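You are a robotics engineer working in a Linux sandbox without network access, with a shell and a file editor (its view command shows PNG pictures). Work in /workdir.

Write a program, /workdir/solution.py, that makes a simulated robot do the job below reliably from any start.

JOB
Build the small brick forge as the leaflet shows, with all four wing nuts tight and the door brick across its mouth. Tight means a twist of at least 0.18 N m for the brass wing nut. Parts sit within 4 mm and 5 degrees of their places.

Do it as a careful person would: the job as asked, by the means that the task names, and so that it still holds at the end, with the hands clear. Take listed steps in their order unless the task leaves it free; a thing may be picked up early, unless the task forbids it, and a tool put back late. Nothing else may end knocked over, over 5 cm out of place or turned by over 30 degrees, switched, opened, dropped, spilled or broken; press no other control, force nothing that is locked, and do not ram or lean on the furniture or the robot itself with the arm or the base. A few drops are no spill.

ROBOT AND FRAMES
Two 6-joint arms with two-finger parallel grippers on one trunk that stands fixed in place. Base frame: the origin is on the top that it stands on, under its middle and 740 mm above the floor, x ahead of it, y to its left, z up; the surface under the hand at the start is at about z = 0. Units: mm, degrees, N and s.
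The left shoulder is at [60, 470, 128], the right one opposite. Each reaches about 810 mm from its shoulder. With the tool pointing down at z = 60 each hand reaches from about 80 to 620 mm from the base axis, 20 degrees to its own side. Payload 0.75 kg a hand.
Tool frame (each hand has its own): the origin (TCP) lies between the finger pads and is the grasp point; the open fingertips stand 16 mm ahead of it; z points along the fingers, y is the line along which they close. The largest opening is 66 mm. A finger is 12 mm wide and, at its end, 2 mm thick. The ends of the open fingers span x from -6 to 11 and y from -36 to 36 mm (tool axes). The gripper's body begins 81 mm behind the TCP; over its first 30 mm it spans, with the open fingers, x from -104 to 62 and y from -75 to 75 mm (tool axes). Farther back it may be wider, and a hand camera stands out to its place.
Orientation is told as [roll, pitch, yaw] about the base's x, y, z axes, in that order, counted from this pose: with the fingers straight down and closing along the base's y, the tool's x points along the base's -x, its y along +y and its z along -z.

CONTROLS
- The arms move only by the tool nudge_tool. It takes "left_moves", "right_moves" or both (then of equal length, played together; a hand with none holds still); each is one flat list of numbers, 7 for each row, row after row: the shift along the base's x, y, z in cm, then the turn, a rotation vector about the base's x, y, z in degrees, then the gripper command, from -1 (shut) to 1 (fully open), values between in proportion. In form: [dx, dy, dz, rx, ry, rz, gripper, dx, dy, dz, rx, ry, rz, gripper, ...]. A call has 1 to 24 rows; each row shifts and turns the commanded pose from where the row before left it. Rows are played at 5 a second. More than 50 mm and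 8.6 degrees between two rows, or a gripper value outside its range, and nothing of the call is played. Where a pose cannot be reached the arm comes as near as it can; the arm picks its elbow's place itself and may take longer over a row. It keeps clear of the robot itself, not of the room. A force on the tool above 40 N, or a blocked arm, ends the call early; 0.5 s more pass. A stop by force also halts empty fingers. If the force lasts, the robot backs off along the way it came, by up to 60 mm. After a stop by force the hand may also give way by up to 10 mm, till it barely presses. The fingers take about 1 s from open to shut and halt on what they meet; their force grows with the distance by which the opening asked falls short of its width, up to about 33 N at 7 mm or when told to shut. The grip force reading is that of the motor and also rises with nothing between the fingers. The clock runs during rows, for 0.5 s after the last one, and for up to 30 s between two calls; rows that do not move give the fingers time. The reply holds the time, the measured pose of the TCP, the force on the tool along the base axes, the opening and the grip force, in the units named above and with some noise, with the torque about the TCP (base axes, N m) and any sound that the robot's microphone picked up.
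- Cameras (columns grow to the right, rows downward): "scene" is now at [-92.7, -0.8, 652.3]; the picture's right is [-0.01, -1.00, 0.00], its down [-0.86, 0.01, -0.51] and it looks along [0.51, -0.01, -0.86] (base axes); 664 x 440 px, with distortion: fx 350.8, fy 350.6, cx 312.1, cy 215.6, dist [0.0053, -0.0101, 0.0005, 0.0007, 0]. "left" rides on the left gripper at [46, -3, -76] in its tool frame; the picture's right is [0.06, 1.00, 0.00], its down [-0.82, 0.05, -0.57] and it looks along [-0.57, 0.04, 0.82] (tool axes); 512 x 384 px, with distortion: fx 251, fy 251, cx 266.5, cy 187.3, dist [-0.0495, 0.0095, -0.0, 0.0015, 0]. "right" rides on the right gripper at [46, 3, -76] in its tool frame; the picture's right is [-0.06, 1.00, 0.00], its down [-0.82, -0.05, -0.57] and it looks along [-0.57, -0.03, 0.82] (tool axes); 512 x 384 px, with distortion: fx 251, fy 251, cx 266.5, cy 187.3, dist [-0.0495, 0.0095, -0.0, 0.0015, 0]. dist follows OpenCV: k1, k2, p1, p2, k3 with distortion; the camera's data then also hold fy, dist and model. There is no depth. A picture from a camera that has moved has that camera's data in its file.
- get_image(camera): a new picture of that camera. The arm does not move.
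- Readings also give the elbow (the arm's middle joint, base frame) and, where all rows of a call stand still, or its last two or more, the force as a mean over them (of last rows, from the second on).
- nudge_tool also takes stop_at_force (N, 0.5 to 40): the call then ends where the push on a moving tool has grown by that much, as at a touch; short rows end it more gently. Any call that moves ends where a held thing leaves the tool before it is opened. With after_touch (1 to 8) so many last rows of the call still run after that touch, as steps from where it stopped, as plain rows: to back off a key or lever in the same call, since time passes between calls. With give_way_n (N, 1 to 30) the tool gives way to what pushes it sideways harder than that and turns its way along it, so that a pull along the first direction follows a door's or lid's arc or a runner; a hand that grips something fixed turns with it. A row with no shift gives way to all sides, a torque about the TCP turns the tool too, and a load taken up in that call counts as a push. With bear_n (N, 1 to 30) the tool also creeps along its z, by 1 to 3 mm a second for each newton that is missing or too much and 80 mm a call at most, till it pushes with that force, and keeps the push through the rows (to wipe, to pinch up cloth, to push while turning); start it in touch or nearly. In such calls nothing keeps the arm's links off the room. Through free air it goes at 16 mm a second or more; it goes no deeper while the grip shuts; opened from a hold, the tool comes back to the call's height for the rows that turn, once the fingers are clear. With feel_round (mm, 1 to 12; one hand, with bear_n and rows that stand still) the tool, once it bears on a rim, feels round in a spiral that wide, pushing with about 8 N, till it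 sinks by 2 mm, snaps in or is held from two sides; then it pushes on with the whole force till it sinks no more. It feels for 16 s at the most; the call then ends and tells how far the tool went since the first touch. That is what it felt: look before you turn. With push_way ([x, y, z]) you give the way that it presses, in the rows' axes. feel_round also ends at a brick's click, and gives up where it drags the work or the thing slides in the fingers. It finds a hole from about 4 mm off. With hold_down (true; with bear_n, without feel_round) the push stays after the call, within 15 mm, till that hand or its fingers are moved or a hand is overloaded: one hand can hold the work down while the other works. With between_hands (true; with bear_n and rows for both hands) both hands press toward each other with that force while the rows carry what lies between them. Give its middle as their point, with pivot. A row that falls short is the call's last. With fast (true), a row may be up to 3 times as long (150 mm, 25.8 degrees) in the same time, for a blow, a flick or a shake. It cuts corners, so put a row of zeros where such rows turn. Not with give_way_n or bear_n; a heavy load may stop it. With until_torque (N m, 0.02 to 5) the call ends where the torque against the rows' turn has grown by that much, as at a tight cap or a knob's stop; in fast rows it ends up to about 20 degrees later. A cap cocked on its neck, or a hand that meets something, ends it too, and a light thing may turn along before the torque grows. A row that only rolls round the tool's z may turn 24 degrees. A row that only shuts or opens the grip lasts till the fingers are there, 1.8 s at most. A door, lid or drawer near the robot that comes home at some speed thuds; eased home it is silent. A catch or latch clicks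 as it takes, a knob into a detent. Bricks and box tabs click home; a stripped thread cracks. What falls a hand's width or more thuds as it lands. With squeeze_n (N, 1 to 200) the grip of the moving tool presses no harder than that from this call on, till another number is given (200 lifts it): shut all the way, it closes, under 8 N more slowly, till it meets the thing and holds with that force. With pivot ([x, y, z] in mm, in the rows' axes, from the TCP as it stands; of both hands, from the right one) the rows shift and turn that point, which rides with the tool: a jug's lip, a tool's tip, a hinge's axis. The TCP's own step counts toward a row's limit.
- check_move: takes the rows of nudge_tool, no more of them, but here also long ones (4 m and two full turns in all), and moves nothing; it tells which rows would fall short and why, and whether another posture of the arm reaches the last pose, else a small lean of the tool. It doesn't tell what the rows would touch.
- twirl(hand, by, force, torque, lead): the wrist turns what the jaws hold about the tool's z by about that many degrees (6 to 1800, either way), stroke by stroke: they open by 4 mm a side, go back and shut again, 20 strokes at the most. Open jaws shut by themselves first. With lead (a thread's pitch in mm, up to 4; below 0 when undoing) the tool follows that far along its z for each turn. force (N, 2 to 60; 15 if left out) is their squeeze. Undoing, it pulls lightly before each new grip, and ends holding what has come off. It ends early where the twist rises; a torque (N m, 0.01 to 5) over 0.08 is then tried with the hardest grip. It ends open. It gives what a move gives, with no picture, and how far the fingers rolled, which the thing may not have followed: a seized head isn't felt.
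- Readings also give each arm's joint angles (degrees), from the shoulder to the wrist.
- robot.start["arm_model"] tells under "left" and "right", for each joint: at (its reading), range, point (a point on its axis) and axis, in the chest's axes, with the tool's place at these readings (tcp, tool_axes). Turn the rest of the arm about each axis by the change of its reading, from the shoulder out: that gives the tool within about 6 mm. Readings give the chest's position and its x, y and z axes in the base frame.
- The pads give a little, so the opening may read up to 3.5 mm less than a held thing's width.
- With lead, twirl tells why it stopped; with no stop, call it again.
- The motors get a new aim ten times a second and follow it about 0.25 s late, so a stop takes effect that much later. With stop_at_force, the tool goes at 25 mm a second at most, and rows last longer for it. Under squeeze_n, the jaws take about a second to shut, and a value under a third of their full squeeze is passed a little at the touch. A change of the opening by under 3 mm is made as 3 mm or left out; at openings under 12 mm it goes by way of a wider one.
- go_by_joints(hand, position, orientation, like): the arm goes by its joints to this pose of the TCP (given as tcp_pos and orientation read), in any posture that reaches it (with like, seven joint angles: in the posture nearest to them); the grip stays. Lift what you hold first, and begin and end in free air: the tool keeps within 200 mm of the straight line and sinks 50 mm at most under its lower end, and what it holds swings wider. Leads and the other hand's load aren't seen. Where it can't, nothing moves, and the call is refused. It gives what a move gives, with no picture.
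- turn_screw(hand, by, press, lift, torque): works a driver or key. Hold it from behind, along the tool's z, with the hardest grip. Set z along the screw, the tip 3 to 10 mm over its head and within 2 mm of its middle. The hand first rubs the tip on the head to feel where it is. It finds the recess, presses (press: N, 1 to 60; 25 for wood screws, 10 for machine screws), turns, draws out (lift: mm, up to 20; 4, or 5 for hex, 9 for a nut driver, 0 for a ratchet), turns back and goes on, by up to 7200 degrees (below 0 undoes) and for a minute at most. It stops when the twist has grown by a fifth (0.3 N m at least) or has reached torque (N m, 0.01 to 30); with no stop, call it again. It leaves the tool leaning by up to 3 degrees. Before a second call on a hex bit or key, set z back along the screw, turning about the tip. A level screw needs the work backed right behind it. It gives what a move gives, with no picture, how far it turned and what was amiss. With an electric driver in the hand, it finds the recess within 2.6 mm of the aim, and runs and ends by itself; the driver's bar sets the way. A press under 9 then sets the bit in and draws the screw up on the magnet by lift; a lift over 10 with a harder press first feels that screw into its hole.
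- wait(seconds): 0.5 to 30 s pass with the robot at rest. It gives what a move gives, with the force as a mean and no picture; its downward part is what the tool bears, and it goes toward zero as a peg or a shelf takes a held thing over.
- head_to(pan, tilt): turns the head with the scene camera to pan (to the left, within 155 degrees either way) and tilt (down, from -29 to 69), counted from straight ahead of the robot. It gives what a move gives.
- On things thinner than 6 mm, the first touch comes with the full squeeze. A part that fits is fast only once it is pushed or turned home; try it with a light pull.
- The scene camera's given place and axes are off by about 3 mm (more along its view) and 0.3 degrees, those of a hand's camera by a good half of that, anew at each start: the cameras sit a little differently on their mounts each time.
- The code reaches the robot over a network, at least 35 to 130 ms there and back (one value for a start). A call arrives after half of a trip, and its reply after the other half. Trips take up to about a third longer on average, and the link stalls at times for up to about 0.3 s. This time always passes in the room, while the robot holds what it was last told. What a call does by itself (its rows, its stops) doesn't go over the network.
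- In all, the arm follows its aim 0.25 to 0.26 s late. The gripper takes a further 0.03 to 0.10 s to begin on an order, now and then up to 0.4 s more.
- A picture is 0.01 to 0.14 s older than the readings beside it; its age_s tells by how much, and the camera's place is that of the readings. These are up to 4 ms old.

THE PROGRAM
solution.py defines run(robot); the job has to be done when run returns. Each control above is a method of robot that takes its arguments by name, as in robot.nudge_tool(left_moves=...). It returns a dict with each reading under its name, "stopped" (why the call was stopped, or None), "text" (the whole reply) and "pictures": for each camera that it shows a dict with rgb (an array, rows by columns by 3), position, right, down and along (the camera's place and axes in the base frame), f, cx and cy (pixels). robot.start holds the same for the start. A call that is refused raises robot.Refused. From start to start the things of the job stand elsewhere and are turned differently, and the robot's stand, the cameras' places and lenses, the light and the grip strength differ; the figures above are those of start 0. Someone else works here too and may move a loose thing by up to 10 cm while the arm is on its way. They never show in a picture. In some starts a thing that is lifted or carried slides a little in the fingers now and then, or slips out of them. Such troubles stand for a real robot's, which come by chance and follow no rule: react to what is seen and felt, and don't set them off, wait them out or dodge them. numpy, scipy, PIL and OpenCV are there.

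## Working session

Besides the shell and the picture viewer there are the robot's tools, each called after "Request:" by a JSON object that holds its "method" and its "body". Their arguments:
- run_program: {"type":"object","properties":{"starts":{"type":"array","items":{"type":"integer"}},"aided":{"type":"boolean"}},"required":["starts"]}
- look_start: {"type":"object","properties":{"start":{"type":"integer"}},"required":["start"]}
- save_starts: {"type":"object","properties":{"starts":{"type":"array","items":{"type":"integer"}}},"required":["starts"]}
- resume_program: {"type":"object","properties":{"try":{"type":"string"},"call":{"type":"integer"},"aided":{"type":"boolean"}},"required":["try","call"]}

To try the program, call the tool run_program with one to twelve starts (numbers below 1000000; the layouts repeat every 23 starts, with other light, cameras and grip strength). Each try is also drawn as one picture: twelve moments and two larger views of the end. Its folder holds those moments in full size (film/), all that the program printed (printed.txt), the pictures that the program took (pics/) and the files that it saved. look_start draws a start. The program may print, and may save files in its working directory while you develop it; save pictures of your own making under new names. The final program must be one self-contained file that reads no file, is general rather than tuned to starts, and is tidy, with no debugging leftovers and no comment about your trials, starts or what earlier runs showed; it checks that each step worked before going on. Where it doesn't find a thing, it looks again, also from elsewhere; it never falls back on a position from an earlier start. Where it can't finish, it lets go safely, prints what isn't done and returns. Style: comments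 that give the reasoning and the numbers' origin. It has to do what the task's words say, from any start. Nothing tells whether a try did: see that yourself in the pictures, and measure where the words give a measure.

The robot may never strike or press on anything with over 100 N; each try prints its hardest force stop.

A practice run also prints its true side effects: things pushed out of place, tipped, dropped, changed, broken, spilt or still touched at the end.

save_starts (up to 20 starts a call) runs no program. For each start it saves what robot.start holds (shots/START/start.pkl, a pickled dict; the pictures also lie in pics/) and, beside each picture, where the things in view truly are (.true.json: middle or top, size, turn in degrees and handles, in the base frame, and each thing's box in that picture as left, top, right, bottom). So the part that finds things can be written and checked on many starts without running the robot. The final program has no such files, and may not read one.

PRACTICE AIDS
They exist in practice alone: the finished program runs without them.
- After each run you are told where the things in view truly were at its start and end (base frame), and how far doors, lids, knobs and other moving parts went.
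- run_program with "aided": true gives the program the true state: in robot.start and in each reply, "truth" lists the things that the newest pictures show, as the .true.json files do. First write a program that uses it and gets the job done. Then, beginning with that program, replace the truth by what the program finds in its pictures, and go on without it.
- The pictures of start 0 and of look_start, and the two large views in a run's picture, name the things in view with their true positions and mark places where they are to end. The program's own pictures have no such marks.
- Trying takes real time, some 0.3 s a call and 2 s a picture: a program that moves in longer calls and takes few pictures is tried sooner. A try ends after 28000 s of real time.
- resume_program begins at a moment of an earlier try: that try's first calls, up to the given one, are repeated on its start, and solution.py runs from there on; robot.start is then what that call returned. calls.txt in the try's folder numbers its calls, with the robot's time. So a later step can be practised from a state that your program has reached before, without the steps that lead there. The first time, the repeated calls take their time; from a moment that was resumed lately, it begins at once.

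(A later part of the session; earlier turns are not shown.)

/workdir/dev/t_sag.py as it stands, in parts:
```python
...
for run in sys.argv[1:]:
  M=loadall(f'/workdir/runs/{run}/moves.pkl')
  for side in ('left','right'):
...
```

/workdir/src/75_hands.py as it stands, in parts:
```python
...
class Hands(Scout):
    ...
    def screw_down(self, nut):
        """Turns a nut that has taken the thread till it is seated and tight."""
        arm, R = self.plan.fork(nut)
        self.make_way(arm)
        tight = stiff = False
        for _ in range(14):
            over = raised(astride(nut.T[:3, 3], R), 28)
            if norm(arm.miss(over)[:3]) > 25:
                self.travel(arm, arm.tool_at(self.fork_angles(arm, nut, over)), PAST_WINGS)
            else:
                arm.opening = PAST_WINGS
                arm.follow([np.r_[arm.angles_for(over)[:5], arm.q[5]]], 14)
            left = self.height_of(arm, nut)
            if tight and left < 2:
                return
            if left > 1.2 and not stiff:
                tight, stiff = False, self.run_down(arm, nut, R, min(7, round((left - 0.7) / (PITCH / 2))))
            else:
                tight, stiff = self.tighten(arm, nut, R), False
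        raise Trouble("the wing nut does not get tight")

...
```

```bash
cd /workdir; cat > dev/n.py <<'E'
#!/usr/bin/env python3
"""n.py RUN FROM TO [level] [width]: trace between two calls. level 0: no follow/look/settle/opening; 1: all"""
import sys,re,glob
run=glob.glob('/workdir/runs/'+sys.argv[1]+'*') if not sys.argv[1][-1].isdigit() or '_' not in sys.argv[1] else ['/workdir/runs/'+sys.argv[1]]
a,b=int(sys.argv[2]),int(sys.argv[3]);lv=int(sys.argv[4]) if len(sys.argv)>4 else 1;W=int(sys.argv[5]) if len(sys.argv)>5 else 150
n=0
for l in open(run[0]+'/notes.txt'):
    m=re.match(r'\[(\d+) \d+s\]( *)(.*)',l)
    if not m or not a<=int(m[1])<=b: continue
    t=m[3]
    if re.match(r"!! \w+ None \['stops so far",t) or t.startswith(('carry','verify','height_of','view ')): continue
    if lv==0 and t.startswith(('follow','look','settle','opening')): continue
    t=re.sub(r' +',' ',t).replace('[ ','[').replace(' brick','').replace('; the commanded pose is now the measured one','')
    t=re.sub(r' cpu 0\.\d','',t)
    print(m[1],t[:W]);n+=1
    if n>110: print('...');break
E
chmod +x dev/n.py; dev/n.py 026 559 625 1; echo; dev/n.py 026 960 1003 1
```

```text
559 follow 1 42 lag [-1.3 0.3 1.1] at [456.7 -387.4 67.4] q3 99 F [-4.0, -1.3, 0.3] w 52.5
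560 look right corr [0.1 -0. -0.1] 0.0 wing n:0.84(0.7,0.3)
561 follow 3 14 lag [1.1 0.2 -1. ] at [453.7 -387.2 41.5] q3 102 F [0.9, 0.4, 4.0] w 52.5
562 look right corr [-0. -0. -0.1] 0.0 wing n:0.88
563 follow 2 14 lag [-0.1 0.3 0.8] at [454.7 -387.3 27.7] q3 103 F [1.7, -0.4, 3.7] w 52.5
563 settle [-0.1 0.3 0.8 0.1 0.2 -0.2] -> [-0.07 0.3 0.83 0.1 0.24 -0.23] 0 calls
564 follow 1 10 contact lag [0.3 -0.3 -0.2] at [454.3 -386.7 20.7] q3 104 F [1.4, -0.3, 3.6] w 52.5
565 settle [0.2 -0.4 -2.2 -0.2 0.3 0. ] -> [-0.38 0.27 -0.25 -0.02 0.76 0. ] 1 calls
566 opening (0,) 30.7 33.2
567 follow 3 14 lag [-1.2 -0.2 -0.9] at [456. -387.2 49.5] q3 102 F [0.5, -1.0, -5.3] w 30.7
568 look right corr [-0. -0. 0.] 0.0 wing n*:0.78(1.8,1.9)
568 place Goal(<[389.1 -149.6 139. ] y150 t0> True) Stop(right <[389. -149.6 157.5] y-120 t180> o41 d0)
570 follow 4 30 lag [0.8 0.2 2. ] at [388. -149. 175.1] q3 67 F [9.1, 10.4, 2.2] w 30.7
571 look right corr [0.6 0. 0.7] 0.1 door b:0.88 base:0.64 roof b:0.97 wall b:0.66 strap:0.82 wall b:0.72 roof b:0.79 strap:0.95 wing n*:0.79(0.7,1.0)
571 TROUBLE the wing nut sits badly in the fingers
571 recover
573 route [0.0,Stop(right <[388.5 -149.1 176. ] y-120 t178> o0 d0),Goal(<[389. -149.6 139. ] y30 t0> True),Stop(right <[389.9 -150. 155.5] y120 t177> o41 
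573 place Goal(<[389. -149.6 139. ] y30 t0> True) Stop(right <[389.9 -150. 155.5] y120 t177> o41 d0)
574 follow 1 30 lag [-0.6 -0.6 -0.3] at [390.6 -149.4 176.8] q3 71 F [8.9, 8.0, 0.8] w 30.7
575 look right corr [-0.4 0.1 -0.3] 0.1 burner:0.91 strap:0.98 door b:0.95 strap:0.94 wall b:0.91 roof b:0.66 roof b:1.00 wall b:0.85 base:0.50 wing n*:0.
575 start_thread right . 8.956943469438386
576 follow 1 12 lag [0.3 -0.1 0.2] at [389.5 -150.2 167.2] q3 74 F [9.0, 8.4, 2.0] w 30.3
577 look right corr [0. -0.1 -0.1] 0.0 door b:0.85 strap:0.97 burner:1.00 wall b:0.88 roof b:0.61 roof b:0.93 strap:0.89 wall b:0.73 base:0.62 wing n*:0.7
577 settle [0.4 -0.1 -0.1 0.2 0. -0.1] -> [0.36 -0.12 -0.14 0.21 0.01 -0.06] 0 calls
578 follow 1 6 contact lag [-0.3 -0. -3.7] at [390.3 -149.9 163.7] q3 74 F [-4.4, -3.4, 3.3] w 30.3
579 follow 6 20 contact lag [-0.7 -0.1 -2.8] at [390. -150.7 163.3] q3 77 F [6.2, 5.4, -0.4] w 30.3
580 follow 1 6 contact lag [0. 0. 0.] at [389.6 -151.1 170.3] q3 77 F [4.1, 3.7, -2.4] w 30.3
582 follow 9 12 lag [1. -1.5 0.1] at [389.1 -148. 166.9] q3 70 F [-4.9, -4.7, -1.3] w 30.3
583 look right corr [-0. -0.4 0.6] 0.1 burner:0.98 roof b:0.91 strap:0.64 door b:0.95 wall b:1.00 wing n*:0.76(0.5,0.5)
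584 settle [0.8 -1. -0.9 0.3 0.3 0. ] -> [-0.16 -0.24 0.09 0.44 0.66 -0.54] 1 calls
585 follow 1 6 contact lag [-0.1 0.2 -4.4] at [390.4 -149. 164. ] q3 71 F [-1.4, -1.5, 7.4] w 30.3
586 follow 6 20 contact lag [-0.7 -0.1 -3.7] at [390.7 -150.1 163.7] q3 74 F [8.7, 8.1, 3.8] w 30.3
587 follow 1 6 contact lag [0. 0. 0.1] at [390.3 -150.6 170.7] q3 74 F [4.3, 2.4, -2.5] w 30.3
589 follow 10 12 lag [-1. -1.2 0.4] at [390.5 -147.5 166.1] q3 67 F [-7.8, -7.1, -3.6] w 30.3
590 look right corr [0.1 0.2 -0.5] 0.1 roof b:0.89 door b:0.83 base:0.97 wall b:0.56 strap:0.77 roof b:1.00 wall b:0.91 wall b:0.60 wing n*:0.76(0.3,0.9)
591 !! nudge_tool stopped in row 2 (right hand): the held thing left the tool ['stops so far: 4, the hardest at 48 N', 'stopped in row 2 (right hand): the
591 TROUBLE the right arm was stopped: stopped in row 2 (right hand): the held thing left the tool
591 recover
594 follow 1 14 lag [1.4 1.1 3. ] at [387.7 -150.2 172.1] q3 69 F [0.7, 1.7, -5.0] w 11.8
594 route [2.242954845413759,Stop(right <[387.7 -150.2 172.1] y-150 t177> o0 d0),Goal(<[422.4 -253.6 3.2] y109 t20> False),Stop(right <[427.8 -251.2 17.8]
594 place Goal(<[422.4 -253.6 3.2] y109 t20> False) Stop(right <[427.8 -251.2 17.8] y-161 t157> o41 d0)
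595 follow 5 30 lag [-1.6 0.1 0.5] at [429.4 -251.3 37.3] q3 72 F [2.2, 1.1, 2.8] w 11.8
596 follow 2 9 lag [0.3 -0.5 -0.8] at [427.5 -250.6 20.6] q3 74 F [1.8, 0.4, 2.0] w 11.8
597 follow 1 9.0 contact lag [-0.2 -0.4 -1.3] at [426.8 -250.6 18.1] q3 74 F [-7.5, -3.9, 2.8] w 11.8
598 opening (41.4,) 41.4 0.0
599 follow 4 14 lag [-1.1 0.5 -1.2] at [423.6 -241.7 64.8] q3 70 F [0.4, 1.6, -6.2] w 41.8
600 look scene base:0.98 burner:1.00 roof b:0.99 strap:0.98 roof b:1.00 strap:0.69 burner:0.78 wall b:0.86 wall b:0.89 wall b:0.74 wall b:0.84 door b:0.82
600 inspect wing nut@[422.4 -253.6 3.2]/109
601 follow 1 42 lag [-0.4 1.6 0.2] at [457.4 -319.1 91.5] q3 86 F [10.8, 1.1, -0.7] w 65.9
602 look right corr [0. -0.3 -0.7] 0.1 base:0.59 wall b:0.90 wall b:0.85 burner:0.61 roof b:0.90 roof b:0.95 strap:0.81 strap:0.95 burner:0.79 short :0.70
602 TROUBLE the wing nut is not where it was seen
602 recover
605 look scene base:0.99 burner:1.00 roof b:0.98 strap:0.98 roof b:0.99 strap:0.70 burner:0.76 wall b:0.86 door b:0.92 wall b:0.86 wall b:0.74 wall b:0.84
605 inspect wing nut@[326.6 -207.8 0. ]/0
606 follow 1 42 lag [1. -0.7 0.2] at [307.3 -260.4 122.3] q3 122 F [6.4, 4.2, 1.3] w 65.9
607 look right corr [-0.3 -0.3 0.1] 0.1 base:0.60 roof b:0.90 strap:0.78 wall b:0.89 strap:0.88 roof b:0.86 wall b:0.88 burner:1.00 wall b:0.58 burner:0.5
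607 TROUBLE the wing nut is not where it was seen
607 recover
610 look scene base:1.00 roof b:0.98 strap:0.98 roof b:0.98 burner:0.99 strap:0.70 burner:0.74 wall b:0.86 door b:0.97 wall b:0.89 wall b:0.74 wall b:0.79
610 inspect wing nut@[399.6 -542.7 0. ]/0
611 follow 1 42 lag [0.7 1.1 -0.2] at [382.8 -526.4 72.7] q3 127 F [0.8, 1.4, 2.6] w 65.9
612 look right corr [0. 0.5 0.2] 0.1
612 found [('wing nut@[394.7 -543.8 8.2]/106', 0.88)]
613 look scene base:1.00 burner:1.00 roof b:0.98 strap:0.98 roof b:0.99 strap:0.68 burner:0.76 wall b:0.88 door b:0.95 wall b:0.89 wall b:0.78 wall b:0.79
613 route [3.2046505463144115,Stop(right <[412.3 -538.8 16.6] y-164 t142> o52 d0),Goal(<[409.5 -417.3 3.2] y162 t20> False),Stop(right <[406.6 -425.9 21.1
613 pick wing nut@[394.7 -543.8 8.2]/106 Stop(right <[412.3 -538.8 16.6] y-164 t142> o52 d0)
614 follow 1 42 lag [-2.4 -1.4 -0. ] at [414.7 -537.4 66.6] q3 83 F [-9.1, 0.9, 0.3] w 52.9
615 look right corr [0.2 0.1 -0.2] 0.0 wing n:0.75(1.3,0.2)
616 follow 3 14 lag [1. 0.4 0.1] at [409.9 -539.2 38.6] q3 86 F [2.2, 0.8, 3.3] w 52.9
617 look right corr [-0. 0. -0.] 0.0 wing n:0.70
618 follow 1 14 lag [1. 0.8 0.6] at [409.8 -540.1 26. ] q3 87 F [1.6, 0.1, 2.5] w 52.9
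618 settle [1. 0.8 0.6 0. 0.1 0.1] -> [1.04 0.8 0.58 0.02 0.09 0.06] 0 calls
619 follow 1 10 contact lag [-1.8 0. -0.9] at [412.6 -539.4 19.5] q3 86 F [-5.9, 0.5, 2.1] w 52.9
622 settle [-1.8 0. -2.9 -0.1 0.2 -0.1] -> [0.12 -0. 0.4 0.01 0.19 0.1 ] 3 calls
623 opening (0,) 31.8 33.0
624 follow 3 14 lag [-0.6 -0.8 0.4] at [411.2 -538.3 45.8] q3 86 F [0.2, 0.0, -4.8] w 31.8
625 look right corr [-0. -0. 0.] 0.0 wing n*:0.74(2.1,1.9)
625 place Goal(<[409.5 -417.3 3.2] y162 t20> False) Stop(right <[406.6 -425.9 21.1] y-108 t126> o41 d0)

960 CHECKPOINT step 14 call 960
960 step 14
961 look scene base:1.00 burner:1.00 roof b:0.94 strap:1.00 burner:0.76 roof b:0.98 wall b:0.88 wall b:0.94 wall b:0.78 wall b:0.79 strap:0.68 short :0.71
961 route [0.0,Stop(right <[301.9 -301.8 53. ] y-141 t180> o66 d0),Goal(<[337.8 -90.8 129.9] y90 t0> True),Stop(right <[337.7 -90.8 154.9] y90 t180> o57 d
961 pick burner@[302. -301.9 28. ]/-141 Stop(right <[301.9 -301.8 53. ] y-141 t180> o66 d0)
962 follow 3 42 lag [-0.6 -2.9 -0.1] at [302.5 -298.9 103.1] q3 121 F [0.8, 0.5, 3.6] w 65.9
963 look right corr [-0.1 -0.1 -0.9] 0.0 door b:0.93 base:0.76 wall b:1.00 wall b:0.76 roof b:1.00 burner:1.00
964 follow 2 14 lag [1.1 0.7 1.9] at [300.9 -302.4 81.2] q3 123 F [0.0, 0.3, 3.5] w 65.9
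964 settle [1.1 0.7 1.9 -0.3 -0.3 -0.5] -> [1.09 0.66 1.87 -0.28 -0.33 -0.45] 0 calls
965 follow 3 10 contact lag [-0.3 1.2 -0.3] at [302.2 -302.9 55.3] q3 126 F [0.5, 0.7, 3.7] w 65.9
966 settle [-0.3 1.3 -2.3 0.3 0.1 0.2] -> [-0.46 0.76 -0.74 0.35 -0.01 0.24] 1 calls
967 opening (0,) 47.7 32.4
968 follow 3 14 lag [0.2 0.5 2.1] at [302.1 -302.6 81.4] q3 123 F [0.0, 0.4, -8.8] w 47.7
969 look right corr [0.1 -0. 0. ] 0.0 door b:0.92 base:0.73 wall b:1.00 wall b:0.87 burner*:1.00(0.6,0.7)
969 place Goal(<[337.8 -90.8 129.9] y90 t0> True) Stop(right <[337.7 -90.8 154.9] y90 t180> o57 d0)
971 follow 6 30 lag [0. -0. 4.2] at [337.6 -90.9 215. ] q3 56 F [10.5, 12.9, 1.5] w 47.7
972 look right corr [0.2 0.2 1. ] 0.1 door b:0.78 base:1.00 roof b:1.00 roof b:1.00 strap:1.00 strap:1.00 wing n:0.71 burner*:0.98
972 thread_in right . 32.065765393656505
973 follow 3 10 lag [-0.8 0.4 0.2] at [338.2 -91.5 191.1] q3 63 F [10.3, 12.2, 0.7] w 47.7
974 look right corr [-0.1 0.1 -0.1] 0.0 door b:0.81 wing n:0.67 roof b:1.00 strap:1.00 roof b:0.93 wing n:0.71 strap:0.92 burner*:0.98
981 settle [-0.6 0.6 0.3 0.3 -0. -0.1] -> [0.19 0.23 -0.84 -0.01 -0.29 -0.15] 7 calls
982 follow 1 6 contact lag [-0.1 0.1 2. ] at [338.4 -90.2 178.2] q3 64 F [-3.1, -3.7, -2.1] w 47.7
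983 follow 2 9 contact lag [-1. 0.3 1.1] at [338.7 -91. 156.1] q3 69 F [9.0, 11.4, 0.3] w 47.7
984 look right corr [-0. 0.2 -0.1] 0.0 strap:0.88 door b:0.89 strap:0.91 wing n:0.63 roof b:0.94 roof b:1.00 wing n:0.54 burner*:0.95
985 settle [-0.9 0.2 1.3 -0.1 0. -0.1] -> [-0.64 0.6 1.05 0. -0.02 0.3 ] 1 calls
986 follow 1 9.0 contact lag [-0.3 -0.4 -2.1] at [338.7 -90.7 156.4] q3 69 F [-5.5, -7.2, 0.4] w 47.7
987 opening (np.float64(57.0),) 57.7 0.0
988 follow 4 14 lag [-2. -1. 0.4] at [340.8 -89.7 198.8] q3 60 F [-7.2, -8.9, -3.9] w 57.7
988 check_place right burner@[337.8 -90.8 129.9]/90 <[0. 0. 130.] y90 t0>
989 look right corr [-0.1 0. -0. ] 0.0 door b:0.66 strap:0.89 strap:0.93 wing n:0.68 wing n:0.83 wing n:1.00 wing n:0.58 roof b:1.00 roof b:0.94 burner:1.
990 CHECKPOINT step 15 call 990
990 step 15
991 look scene base:1.00 roof b:0.98 strap:1.00 burner:1.00 burner:0.76 wall b:0.92 wall b:0.94 wall b:0.72 wall b:0.78 roof b:0.93
991 route [0.0,Stop(left <[419.9 132.1 81.1] y-12 t120> o58 d0),Goal(<[338.5 -91.1 106.9] y150 t0> True),Stop(left <[339.3 -87.7 187.9] y-105 t120> o47 d0
991 pick burner@[423.4 131.5 0.1]/-117 Stop(left <[419.9 132.1 81.1] y-12 t120> o58 d0)
992 follow 1 42 lag [1.2 1.9 -4.1] at [228.8 -541.9 274.1] q3 111 F [4.5, -1.0, 3.9] w 57.7
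994 follow 5 42 lag [0.4 1.4 0.7] at [419.5 130.7 130.3] q3 116 F [-0.2, -0.5, 3.7] w 58.1
995 look left corr [-0.4 0.5 -0.3] 0.1 door b:0.80 burner:0.43
995 TROUBLE the burner is not where it was
995 recover
998 look scene base:1.00 roof b:0.94 burner:1.00 strap:1.00 wall b:0.87 door b:0.89 wall b:0.68 roof b:0.88 strap:1.00 wall b:0.76 wall b:0.76
998 survey
1000 follow 1 42 lag [-0.6 -0.5 -1.9] at [230.6 540.5 271.9] q3 112 F [1.7, 0.0, -3.0] w 58.1
1002 look scene base:0.95 roof b:0.93 burner:0.93 strap:1.00 wall b:0.54 wall b:0.84 roof b:0.90 door b:0.92 strap:1.00 wall b:0.91 wall b:0.91
```

```bash
cd /workdir; wc -l src/* dev/*.py dev/*.sh; cat src/00_head.py src/10_geometry.py src/20_parts.py
```

```text
    12 src/00_head.py
   211 src/10_geometry.py
    79 src/20_parts.py
   130 src/30_picture.py
   285 src/40_arm.py
   387 src/50_world.py
   328 src/60_plan.py
   180 src/70_job.py
   255 src/75_hands.py
   136 src/80_steps.py
   118 dev/ba.py
    16 dev/ba2.py
    30 dev/ba3.py
    33 dev/ba4.py
    39 dev/ba5.py
     6 dev/base.py
    26 dev/cal.py
    30 dev/cal2.py
     8 dev/cal3.py
    42 dev/cal4.py
    25 dev/cal5.py
    22 dev/col.py
    46 dev/e1.py
    43 dev/e2.py
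    23 dev/fin.py
    14 dev/fin2.py
    37 dev/fin3.py
   146 dev/harness.py
    28 dev/hold.py
    29 dev/kin.py
     5 dev/lf.py
    18 dev/lf2.py
    10 dev/mv.py
    16 dev/n.py
    21 dev/t_dbg.py
    20 dev/t_detect.py
     8 dev/t_ik.py
     5 dev/t_ik2.py
    29 dev/t_plan.py
    20 dev/t_sag.py
    34 dev/tools.py
    15 dev/viz.py
    28 dev/x1.py
    32 dev/x2.py
    34 dev/x3.py
    34 dev/xlib.py
    10 dev/mk.sh
  3103 total
import collections
import functools
import itertools
import math
import types

import cv2
import numpy as np
from numpy.linalg import norm
from scipy.linalg import block_diag
from scipy.spatial.transform import Rotation

# ---------------------------------------------------------------------------
# Geometry. A pose is a 4x4 matrix; a twist is [shift (mm), rotation vector (rad)].
# ---------------------------------------------------------------------------

X, Y, Z = np.eye(3)
DEG = math.pi / 180


def rot(vec):
    return cv2.Rodrigues(np.asarray(vec, float))[0]


def rotvec(R):
    return Rotation.from_matrix(R).as_rotvec()


def pose(p=(0, 0, 0), R=None):
    T = np.eye(4)
    T[:3, 3] = p
    if R is not None:
        T[:3, :3] = R
    return T


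def turn(axis, degrees):
    return pose(R=rot(np.asarray(axis, float) * degrees * DEG))


def flat(x, y, z, yaw):
    """The pose of a level thing at (x, y, z), turned by yaw degrees."""
    return pose((x, y, z)) @ turn(Z, yaw)


def raised(T, height):
    return pose(Z * height) @ T


def about(T, degrees):
    """A turn about the upright line through a pose."""
    return pose(T[:3, 3]) @ turn(Z, degrees) @ pose(-T[:3, 3])


def inv(T):
    return pose(-T[:3, :3].T @ T[:3, 3], T[:3, :3].T)


def move(T, P):
    return np.asarray(P, float) @ T[:3, :3].T + T[:3, 3]


def move_many(poses, P):
    return P @ np.swapaxes(poses[..., :3, :3], -1, -2) + poses[..., None, :3, 3]


def twisted(T, twist):
    """T shifted, and turned about its own origin, in the axes of its parent frame."""
    return pose(T[:3, 3] + twist[:3], rot(twist[3:]) @ T[:3, :3])


def twist_between(A, B):
    return np.r_[B[:3, 3] - A[:3, 3], rotvec(B[:3, :3] @ A[:3, :3].T)]


def gap(A, B):
    """The distance (mm) and the angle (degrees) between two poses."""
    t = twist_between(A, B)
    return norm(t[:3]), norm(t[3:]) / DEG


def heading_of(v):
    return math.atan2(v[1], v[0]) / DEG


def yaw_of(T):
    return heading_of(T[:3, 0])


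def tilt_of(T):
    return math.acos(min(1.0, max(-1.0, T[2, 2]))) / DEG


def unit(v):
    return v / np.maximum(norm(v, axis=-1, keepdims=True), 1e-12)


def skew(v):
    return np.array([[0, -v[2], v[1]], [v[2], 0, -v[0]], [-v[1], v[0], 0]])


def lever(centre, R=np.eye(3)):
    """Turns a twist about a centre, in the axes R, into one about the origin."""
    return np.block([[R, skew(centre) @ R], [0 * R, R]])


def twisted_many(T, twists):
    poses = np.tile(T, (len(twists), 1, 1))
    poses[:, :3, :3] = Rotation.from_rotvec(twists[:, 3:]).as_matrix() @ T[:3, :3]
    poses[:, :3, 3] += twists[:, :3]
    return poses


def spread(mm, degrees):
    """The covariance of a twist; each of the two is one standard deviation or three."""
    return np.diag(np.r_[np.broadcast_to(mm, 3), np.broadcast_to(degrees, 3) * DEG] ** 2)


class Solid:
    """A convex body between two polygons with the same number of corners."""

    def __init__(self, lower, upper, step=5.0):
        lower, upper = np.asarray(lower, float), np.asarray(upper, float)
        n = len(lower)
        self.corners = np.vstack([lower, upper])
        self.middle = self.corners.mean(0)
        after = np.roll(np.arange(n), -1)
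        sides = np.cross(lower[after] - lower, upper - lower)
        caps = [np.cross(c[1] - c[0], c[2] - c[1]) for c in (lower, upper)]
        normals = unit(np.vstack([sides, caps]))
        on_face = np.vstack([lower, lower[:1], upper[:1]])
        self.normals = normals * np.sign(((on_face - self.middle) * normals).sum(1))[:, None]
        self.offsets = (self.normals * on_face).sum(1)
        # Points along the edges, each with its direction and the normals of the two faces.
        self.edges = []
        for i in range(n):
            for a, b, other in ((lower[i], lower[after[i]], n), (upper[i], upper[after[i]], n + 1),
                                (lower[i], upper[i], (i - 1) % n)):
                count = max(1, round(norm(b - a) / step))
                for s in (np.arange(count) + 0.5) / count:
                    self.edges.append([a + s * (b - a), unit(b - a), self.normals[i], self.normals[other]])

    def hides(self, eye, P, slack):
        """Which of the points lie more than slack behind where their line of sight enters the body."""
        ray = P - eye
        length = norm(ray, axis=1)
        along = ray @ self.normals.T / length[:, None]
        room = self.offsets - 0.05 - self.normals @ eye
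        reach = room / np.where(np.abs(along) < 1e-9, 1e-9, along)
        enter = np.where(along < 0, reach, 0).max(1)
        leave = np.where(along >= 0, reach, np.inf).min(1)
        return (enter < leave) & (enter < length - slack)


def box(xs, ys, zs, step=5.0):
    ring = [(xs[0], ys[0]), (xs[1], ys[0]), (xs[1], ys[1]), (xs[0], ys[1])]
    return Solid([(*c, zs[0]) for c in ring], [(*c, zs[1]) for c in ring], step)


def block(length, width, height):
    return box((-length / 2, length / 2), (-width / 2, width / 2), (-height / 2, height / 2))


def shifted(solid, T, step=5.0):
    return Solid(*np.split(move(T, solid.corners), 2), step)


def cone(x, y, zs, radii, step=5.0, sides=16):
    angles = np.arange(sides) * 2 * math.pi / sides
    # The polygon is widened to the mean width of the circle that it stands for.
    wide = math.pi / sides / math.sin(math.pi / sides)
    rings = [np.c_[x + wide * r * np.cos(angles), y + wide * r * np.sin(angles), np.full(sides, z)]
             for z, r in zip(zs, radii)]
    return Solid(*rings, step)


class Shape:
    """Convex solids and the rims of holes (x, y, z, radius, side): what a camera sees of a thing."""

    def __init__(self, solids, holes=()):
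        self.solids = solids
        rows = [edge for solid in solids for edge in solid.edges]
        on_solids = len(rows)
        for x, y, z, radius, side in holes:
            for a in np.arange(16) * math.pi / 8:
                out = np.array([math.cos(a), math.sin(a), 0])
                rows.append([np.array([x, y, z]) + radius * out, np.cross(Z, out), side * Z, side * Z])
        self.rim = np.arange(len(rows)) >= on_solids
        self.points, self.tangents, self.face_a, self.face_b = np.array(rows).transpose(1, 0, 2)
        # Faces less than 30 degrees apart stand for a round surface: it shows only as an outline.
        self.round = ((self.face_a * self.face_b).sum(1) > math.cos(30 * DEG)) & ~self.rim
        self.corners = np.vstack([s.corners for s in solids])
        self.low, self.high = self.corners.min(0), self.corners.max(0)
        self.middle = (self.low + self.high) / 2
        self.radius = norm(self.corners - self.middle, axis=1).max()
        self.skin = np.vstack([self.corners, self.points[~self.rim]])
        self.normals = np.vstack([s.normals for s in solids])
        self.offsets = np.concatenate([s.offsets for s in solids])
        self.firsts = np.cumsum([0] + [len(s.offsets) for s in solids[:-1]])

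    def facing(self, eye, rows=slice(None)):
        """Which edge points show from an eye (or from each of several eyes)."""
        sight = unit(eye[..., None, :] - self.points[rows])
        a, b = (sight * self.face_a[rows]).sum(-1), (sight * self.face_b[rows]).sum(-1)
        return np.where(self.round[rows], (a > 0) != (b > 0), np.maximum(a, b) > 0.03)

    def distance(self, P):
        """A lower bound on the distance of points from the shape; below 0 inside it."""
        return np.maximum.reduceat(P @ self.normals.T - self.offsets, self.firsts, axis=1).min(1)


def clearance(a, A, b, B, enough):
    """The room between two shapes at the poses A and B; only values under enough are exact."""
    room = norm(move(A, a.middle) - move(B, b.middle)) - a.radius - b.radius
    if room >= enough:
        return room
    room = enough
    for one, other, T in ((a, b, inv(B) @ A), (b, a, inv(A) @ B)):
        P = move(T, one.skin)
        P = P[((P > other.low - enough) & (P < other.high + enough)).all(1)]
        if len(P):
            room = min(room, other.distance(P).min())
    return room
# ---------------------------------------------------------------------------
# The parts and their places. Sizes (mm) are measured on the parts, places on the leaflet.
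# The forge's frame lies on the table midway between the four rods; x runs from mouth to back.
# ---------------------------------------------------------------------------

FLOOR, ROD_TOP, STRAP_TOP = 38.0, 148.0, 139.0
RODS = [(x, y) for x in (51.0, -51.0) for y in (59.0, -59.0)]


class Kind:
    """A sort of thing: its shape, the colour of its first solid, and the ways it can lie on the table."""

    def __init__(self, name, count, colour, shape, rests, same=()):
        self.name, self.count, self.colour, self.shape = name, count, colour, shape
        self.rests = rests
        self.upright = rests[0]  # how it is put down for another grip
        self.righted = None  # let go from here, it drops from its side onto its foot
        self.same = [np.eye(4), *same]  # turns that leave it looking and working the same
        first = shape.solids[0]
        picks = first.corners[:: max(1, len(first.corners) // 8)]
        self.core = np.vstack([first.middle + s * (picks - first.middle) for s in (0.35, 0.75)])
        self.beyond = np.zeros((0, 3))  # points just past its ends, where its colour must have stopped


def brick(name, count, size, holes=(), bore=0.0, colour="grey"):
    rims = [(x, 0, side * size[2] / 2, bore / 2, side) for x in holes for side in (1, -1)]
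    rests = [pose((0, 0, size[2] / 2)), pose((0, 0, size[1] / 2)) @ turn(X, 90)]
    kind = Kind(name, count, colour, Shape([block(*size)], rims), rests, [turn(axis, 180) for axis in (Z, X, Y)])
    tilt = math.atan2(size[1], size[2]) - 12 * DEG  # 12 degrees past its balance
    kind.righted = pose(Z * (1 + (size[1] * math.sin(tilt) + size[2] * math.cos(tilt)) / 2), rot(X * tilt))
    kind.beyond = np.array([(side * (size[0] / 2 + 0.55 * size[2] + 5), y, 0) for side in (1, -1) for y in (-6, 6)])
    return kind


def wing(side):
    outline = [(5.6, 2.8), (11.5, 4.3), (15.7, 9.8), (16.2, 13.8), (14.2, 16.8), (10.7, 17.4), (8, 14), (5.2, 7.4)]
    return Solid(*[[(side * x, y, z) for x, z in outline] for y in (-1.3, 1.3)], step=2.0)


BASE = Kind("base", 1, "red", Shape(
    [box((-115, 84), (-85, 85), (18.5, FLOOR)), box((-135.5, 91.5), (-95, 95), (14, 18.5)),
     box((-119, -115), (-85, 85), (18.5, 46))] + [cone(x, y, (FLOOR, ROD_TOP), (3, 3), 6) for x, y in RODS]),
    [np.eye(4)])
WALL = brick("wall brick", 4, (152, 36, 32), (51, -51), 8)
SHORT = brick("short brick", 2, (78, 36, 32))
ROOF = brick("roof brick", 2, (154, 50, 32), (59, -59), 8)
SOCKET = brick("burner brick", 1, (154, 48, 56), (0,), 23.4)
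STRAP = brick("strap", 2, (150, 25, 5), (59, -59), 7.5, "dark")
STRAP.rests = [pose((0, 0, 14.5)), pose((0, 0, 2.5))]  # on the rack's bars, or on the table
STRAP.upright, STRAP.righted = STRAP.rests[1], None
DOOR = Kind("door brick", 1, "red", Shape(
    [box((-55, 55), (-16, 16), (0, 50)), cone(0, 0, (50, 61), (4, 4)), cone(0, 0, (61, 73), (9.4, 9.4))]),
    [np.eye(4), pose((0, 30, 16)) @ turn(X, 90)], [turn(Z, 180)])
COLLAR = 51.0  # the underside of the burner's collar, from its foot
BURNER = Kind("burner", 1, "brass", Shape(
    [cone(0, 0, (124, 135), (5.7, 5.7)), cone(0, 0, (135, 147), (3.3, 3.3)), cone(0, 0, (0, COLLAR), (10.5, 10.5)),
     cone(0, 0, (COLLAR, 59), (18, 18), 9), cone(0, 0, (59, 100), (10.5, 10.5)), cone(0, 0, (100, 124), (10.5, 19))]),
    [np.eye(4), pose((0, 73, 17.3)) @ turn(X, 89.2)])
# A wing nut lies on its wings and the rim of its boss, or stands on its boss.
NUT_LYING, NUT_STANDING = pose((0, 7, 8.2)) @ turn(X, 112), np.eye(4)
NUT = Kind("wing nut", 4, "brass", Shape([cone(0, 0, (0, 8.5), (7.2, 5.7), 9), wing(1), wing(-1)],
                                         [(0, 0, 0, 3.6, -1), (0, 0, 8.5, 3.2, 1)]),
           [NUT_LYING, NUT_STANDING], [turn(Z, 180)])
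NUT.upright, NUT.righted = NUT_STANDING, pose((0, 0, 3.2)) @ turn(X, 20)
NUT.core = np.array([(side * x, 0, z) for side in (1, -1) for x, z in ((4, 2), (4, 6), (8, 7), (11, 9), (12, 14), (14, 12))])
# Things that only have to be avoided: the leaflet, which leans back, and the burner's wooden holder.
LEAFLET = Kind("leaflet", 1, "grey", Shape([shifted(box((0, 3), (-210, 210), (0, 300)), pose((0, 0, 6)) @ turn(Y, 30), 15)]), [np.eye(4)])
HOLDER = Kind("holder", 1, "wood", Shape([box((-35, 35), (-35, 35), (0, 45))], [(0, 0, 45, 12, 1)]), [np.eye(4)])
KINDS = [BASE, LEAFLET, HOLDER, WALL, SHORT, ROOF, STRAP, NUT, SOCKET, BURNER, DOOR]

# The leaflet's steps 2 to 11, each part with its pose in the forge's frame.
STEPS = (
    [(WALL, flat(0, y, 54, 0)) for y in (59, -59)] + [(SHORT, flat(58, 0, 54, 90))]
    + [(WALL, flat(0, y, 86, 0)) for y in (59, -59)] + [(SHORT, flat(58, 0, 86, 90))]
    + [(ROOF, flat(x, 0, 118, 90)) for x in (51, -51)]
    + [(STRAP, flat(x, 0, 136.5, 90)) for x in (51, -51)]
    + [(NUT, flat(x, y, STRAP_TOP, 0)) for x, y in RODS]
    + [(SOCKET, flat(0, 0, 130, 90)), (BURNER, flat(0, 0, 158 - COLLAR, 0)), (DOOR, flat(-96, 0, FLOOR, 90))]
)
```

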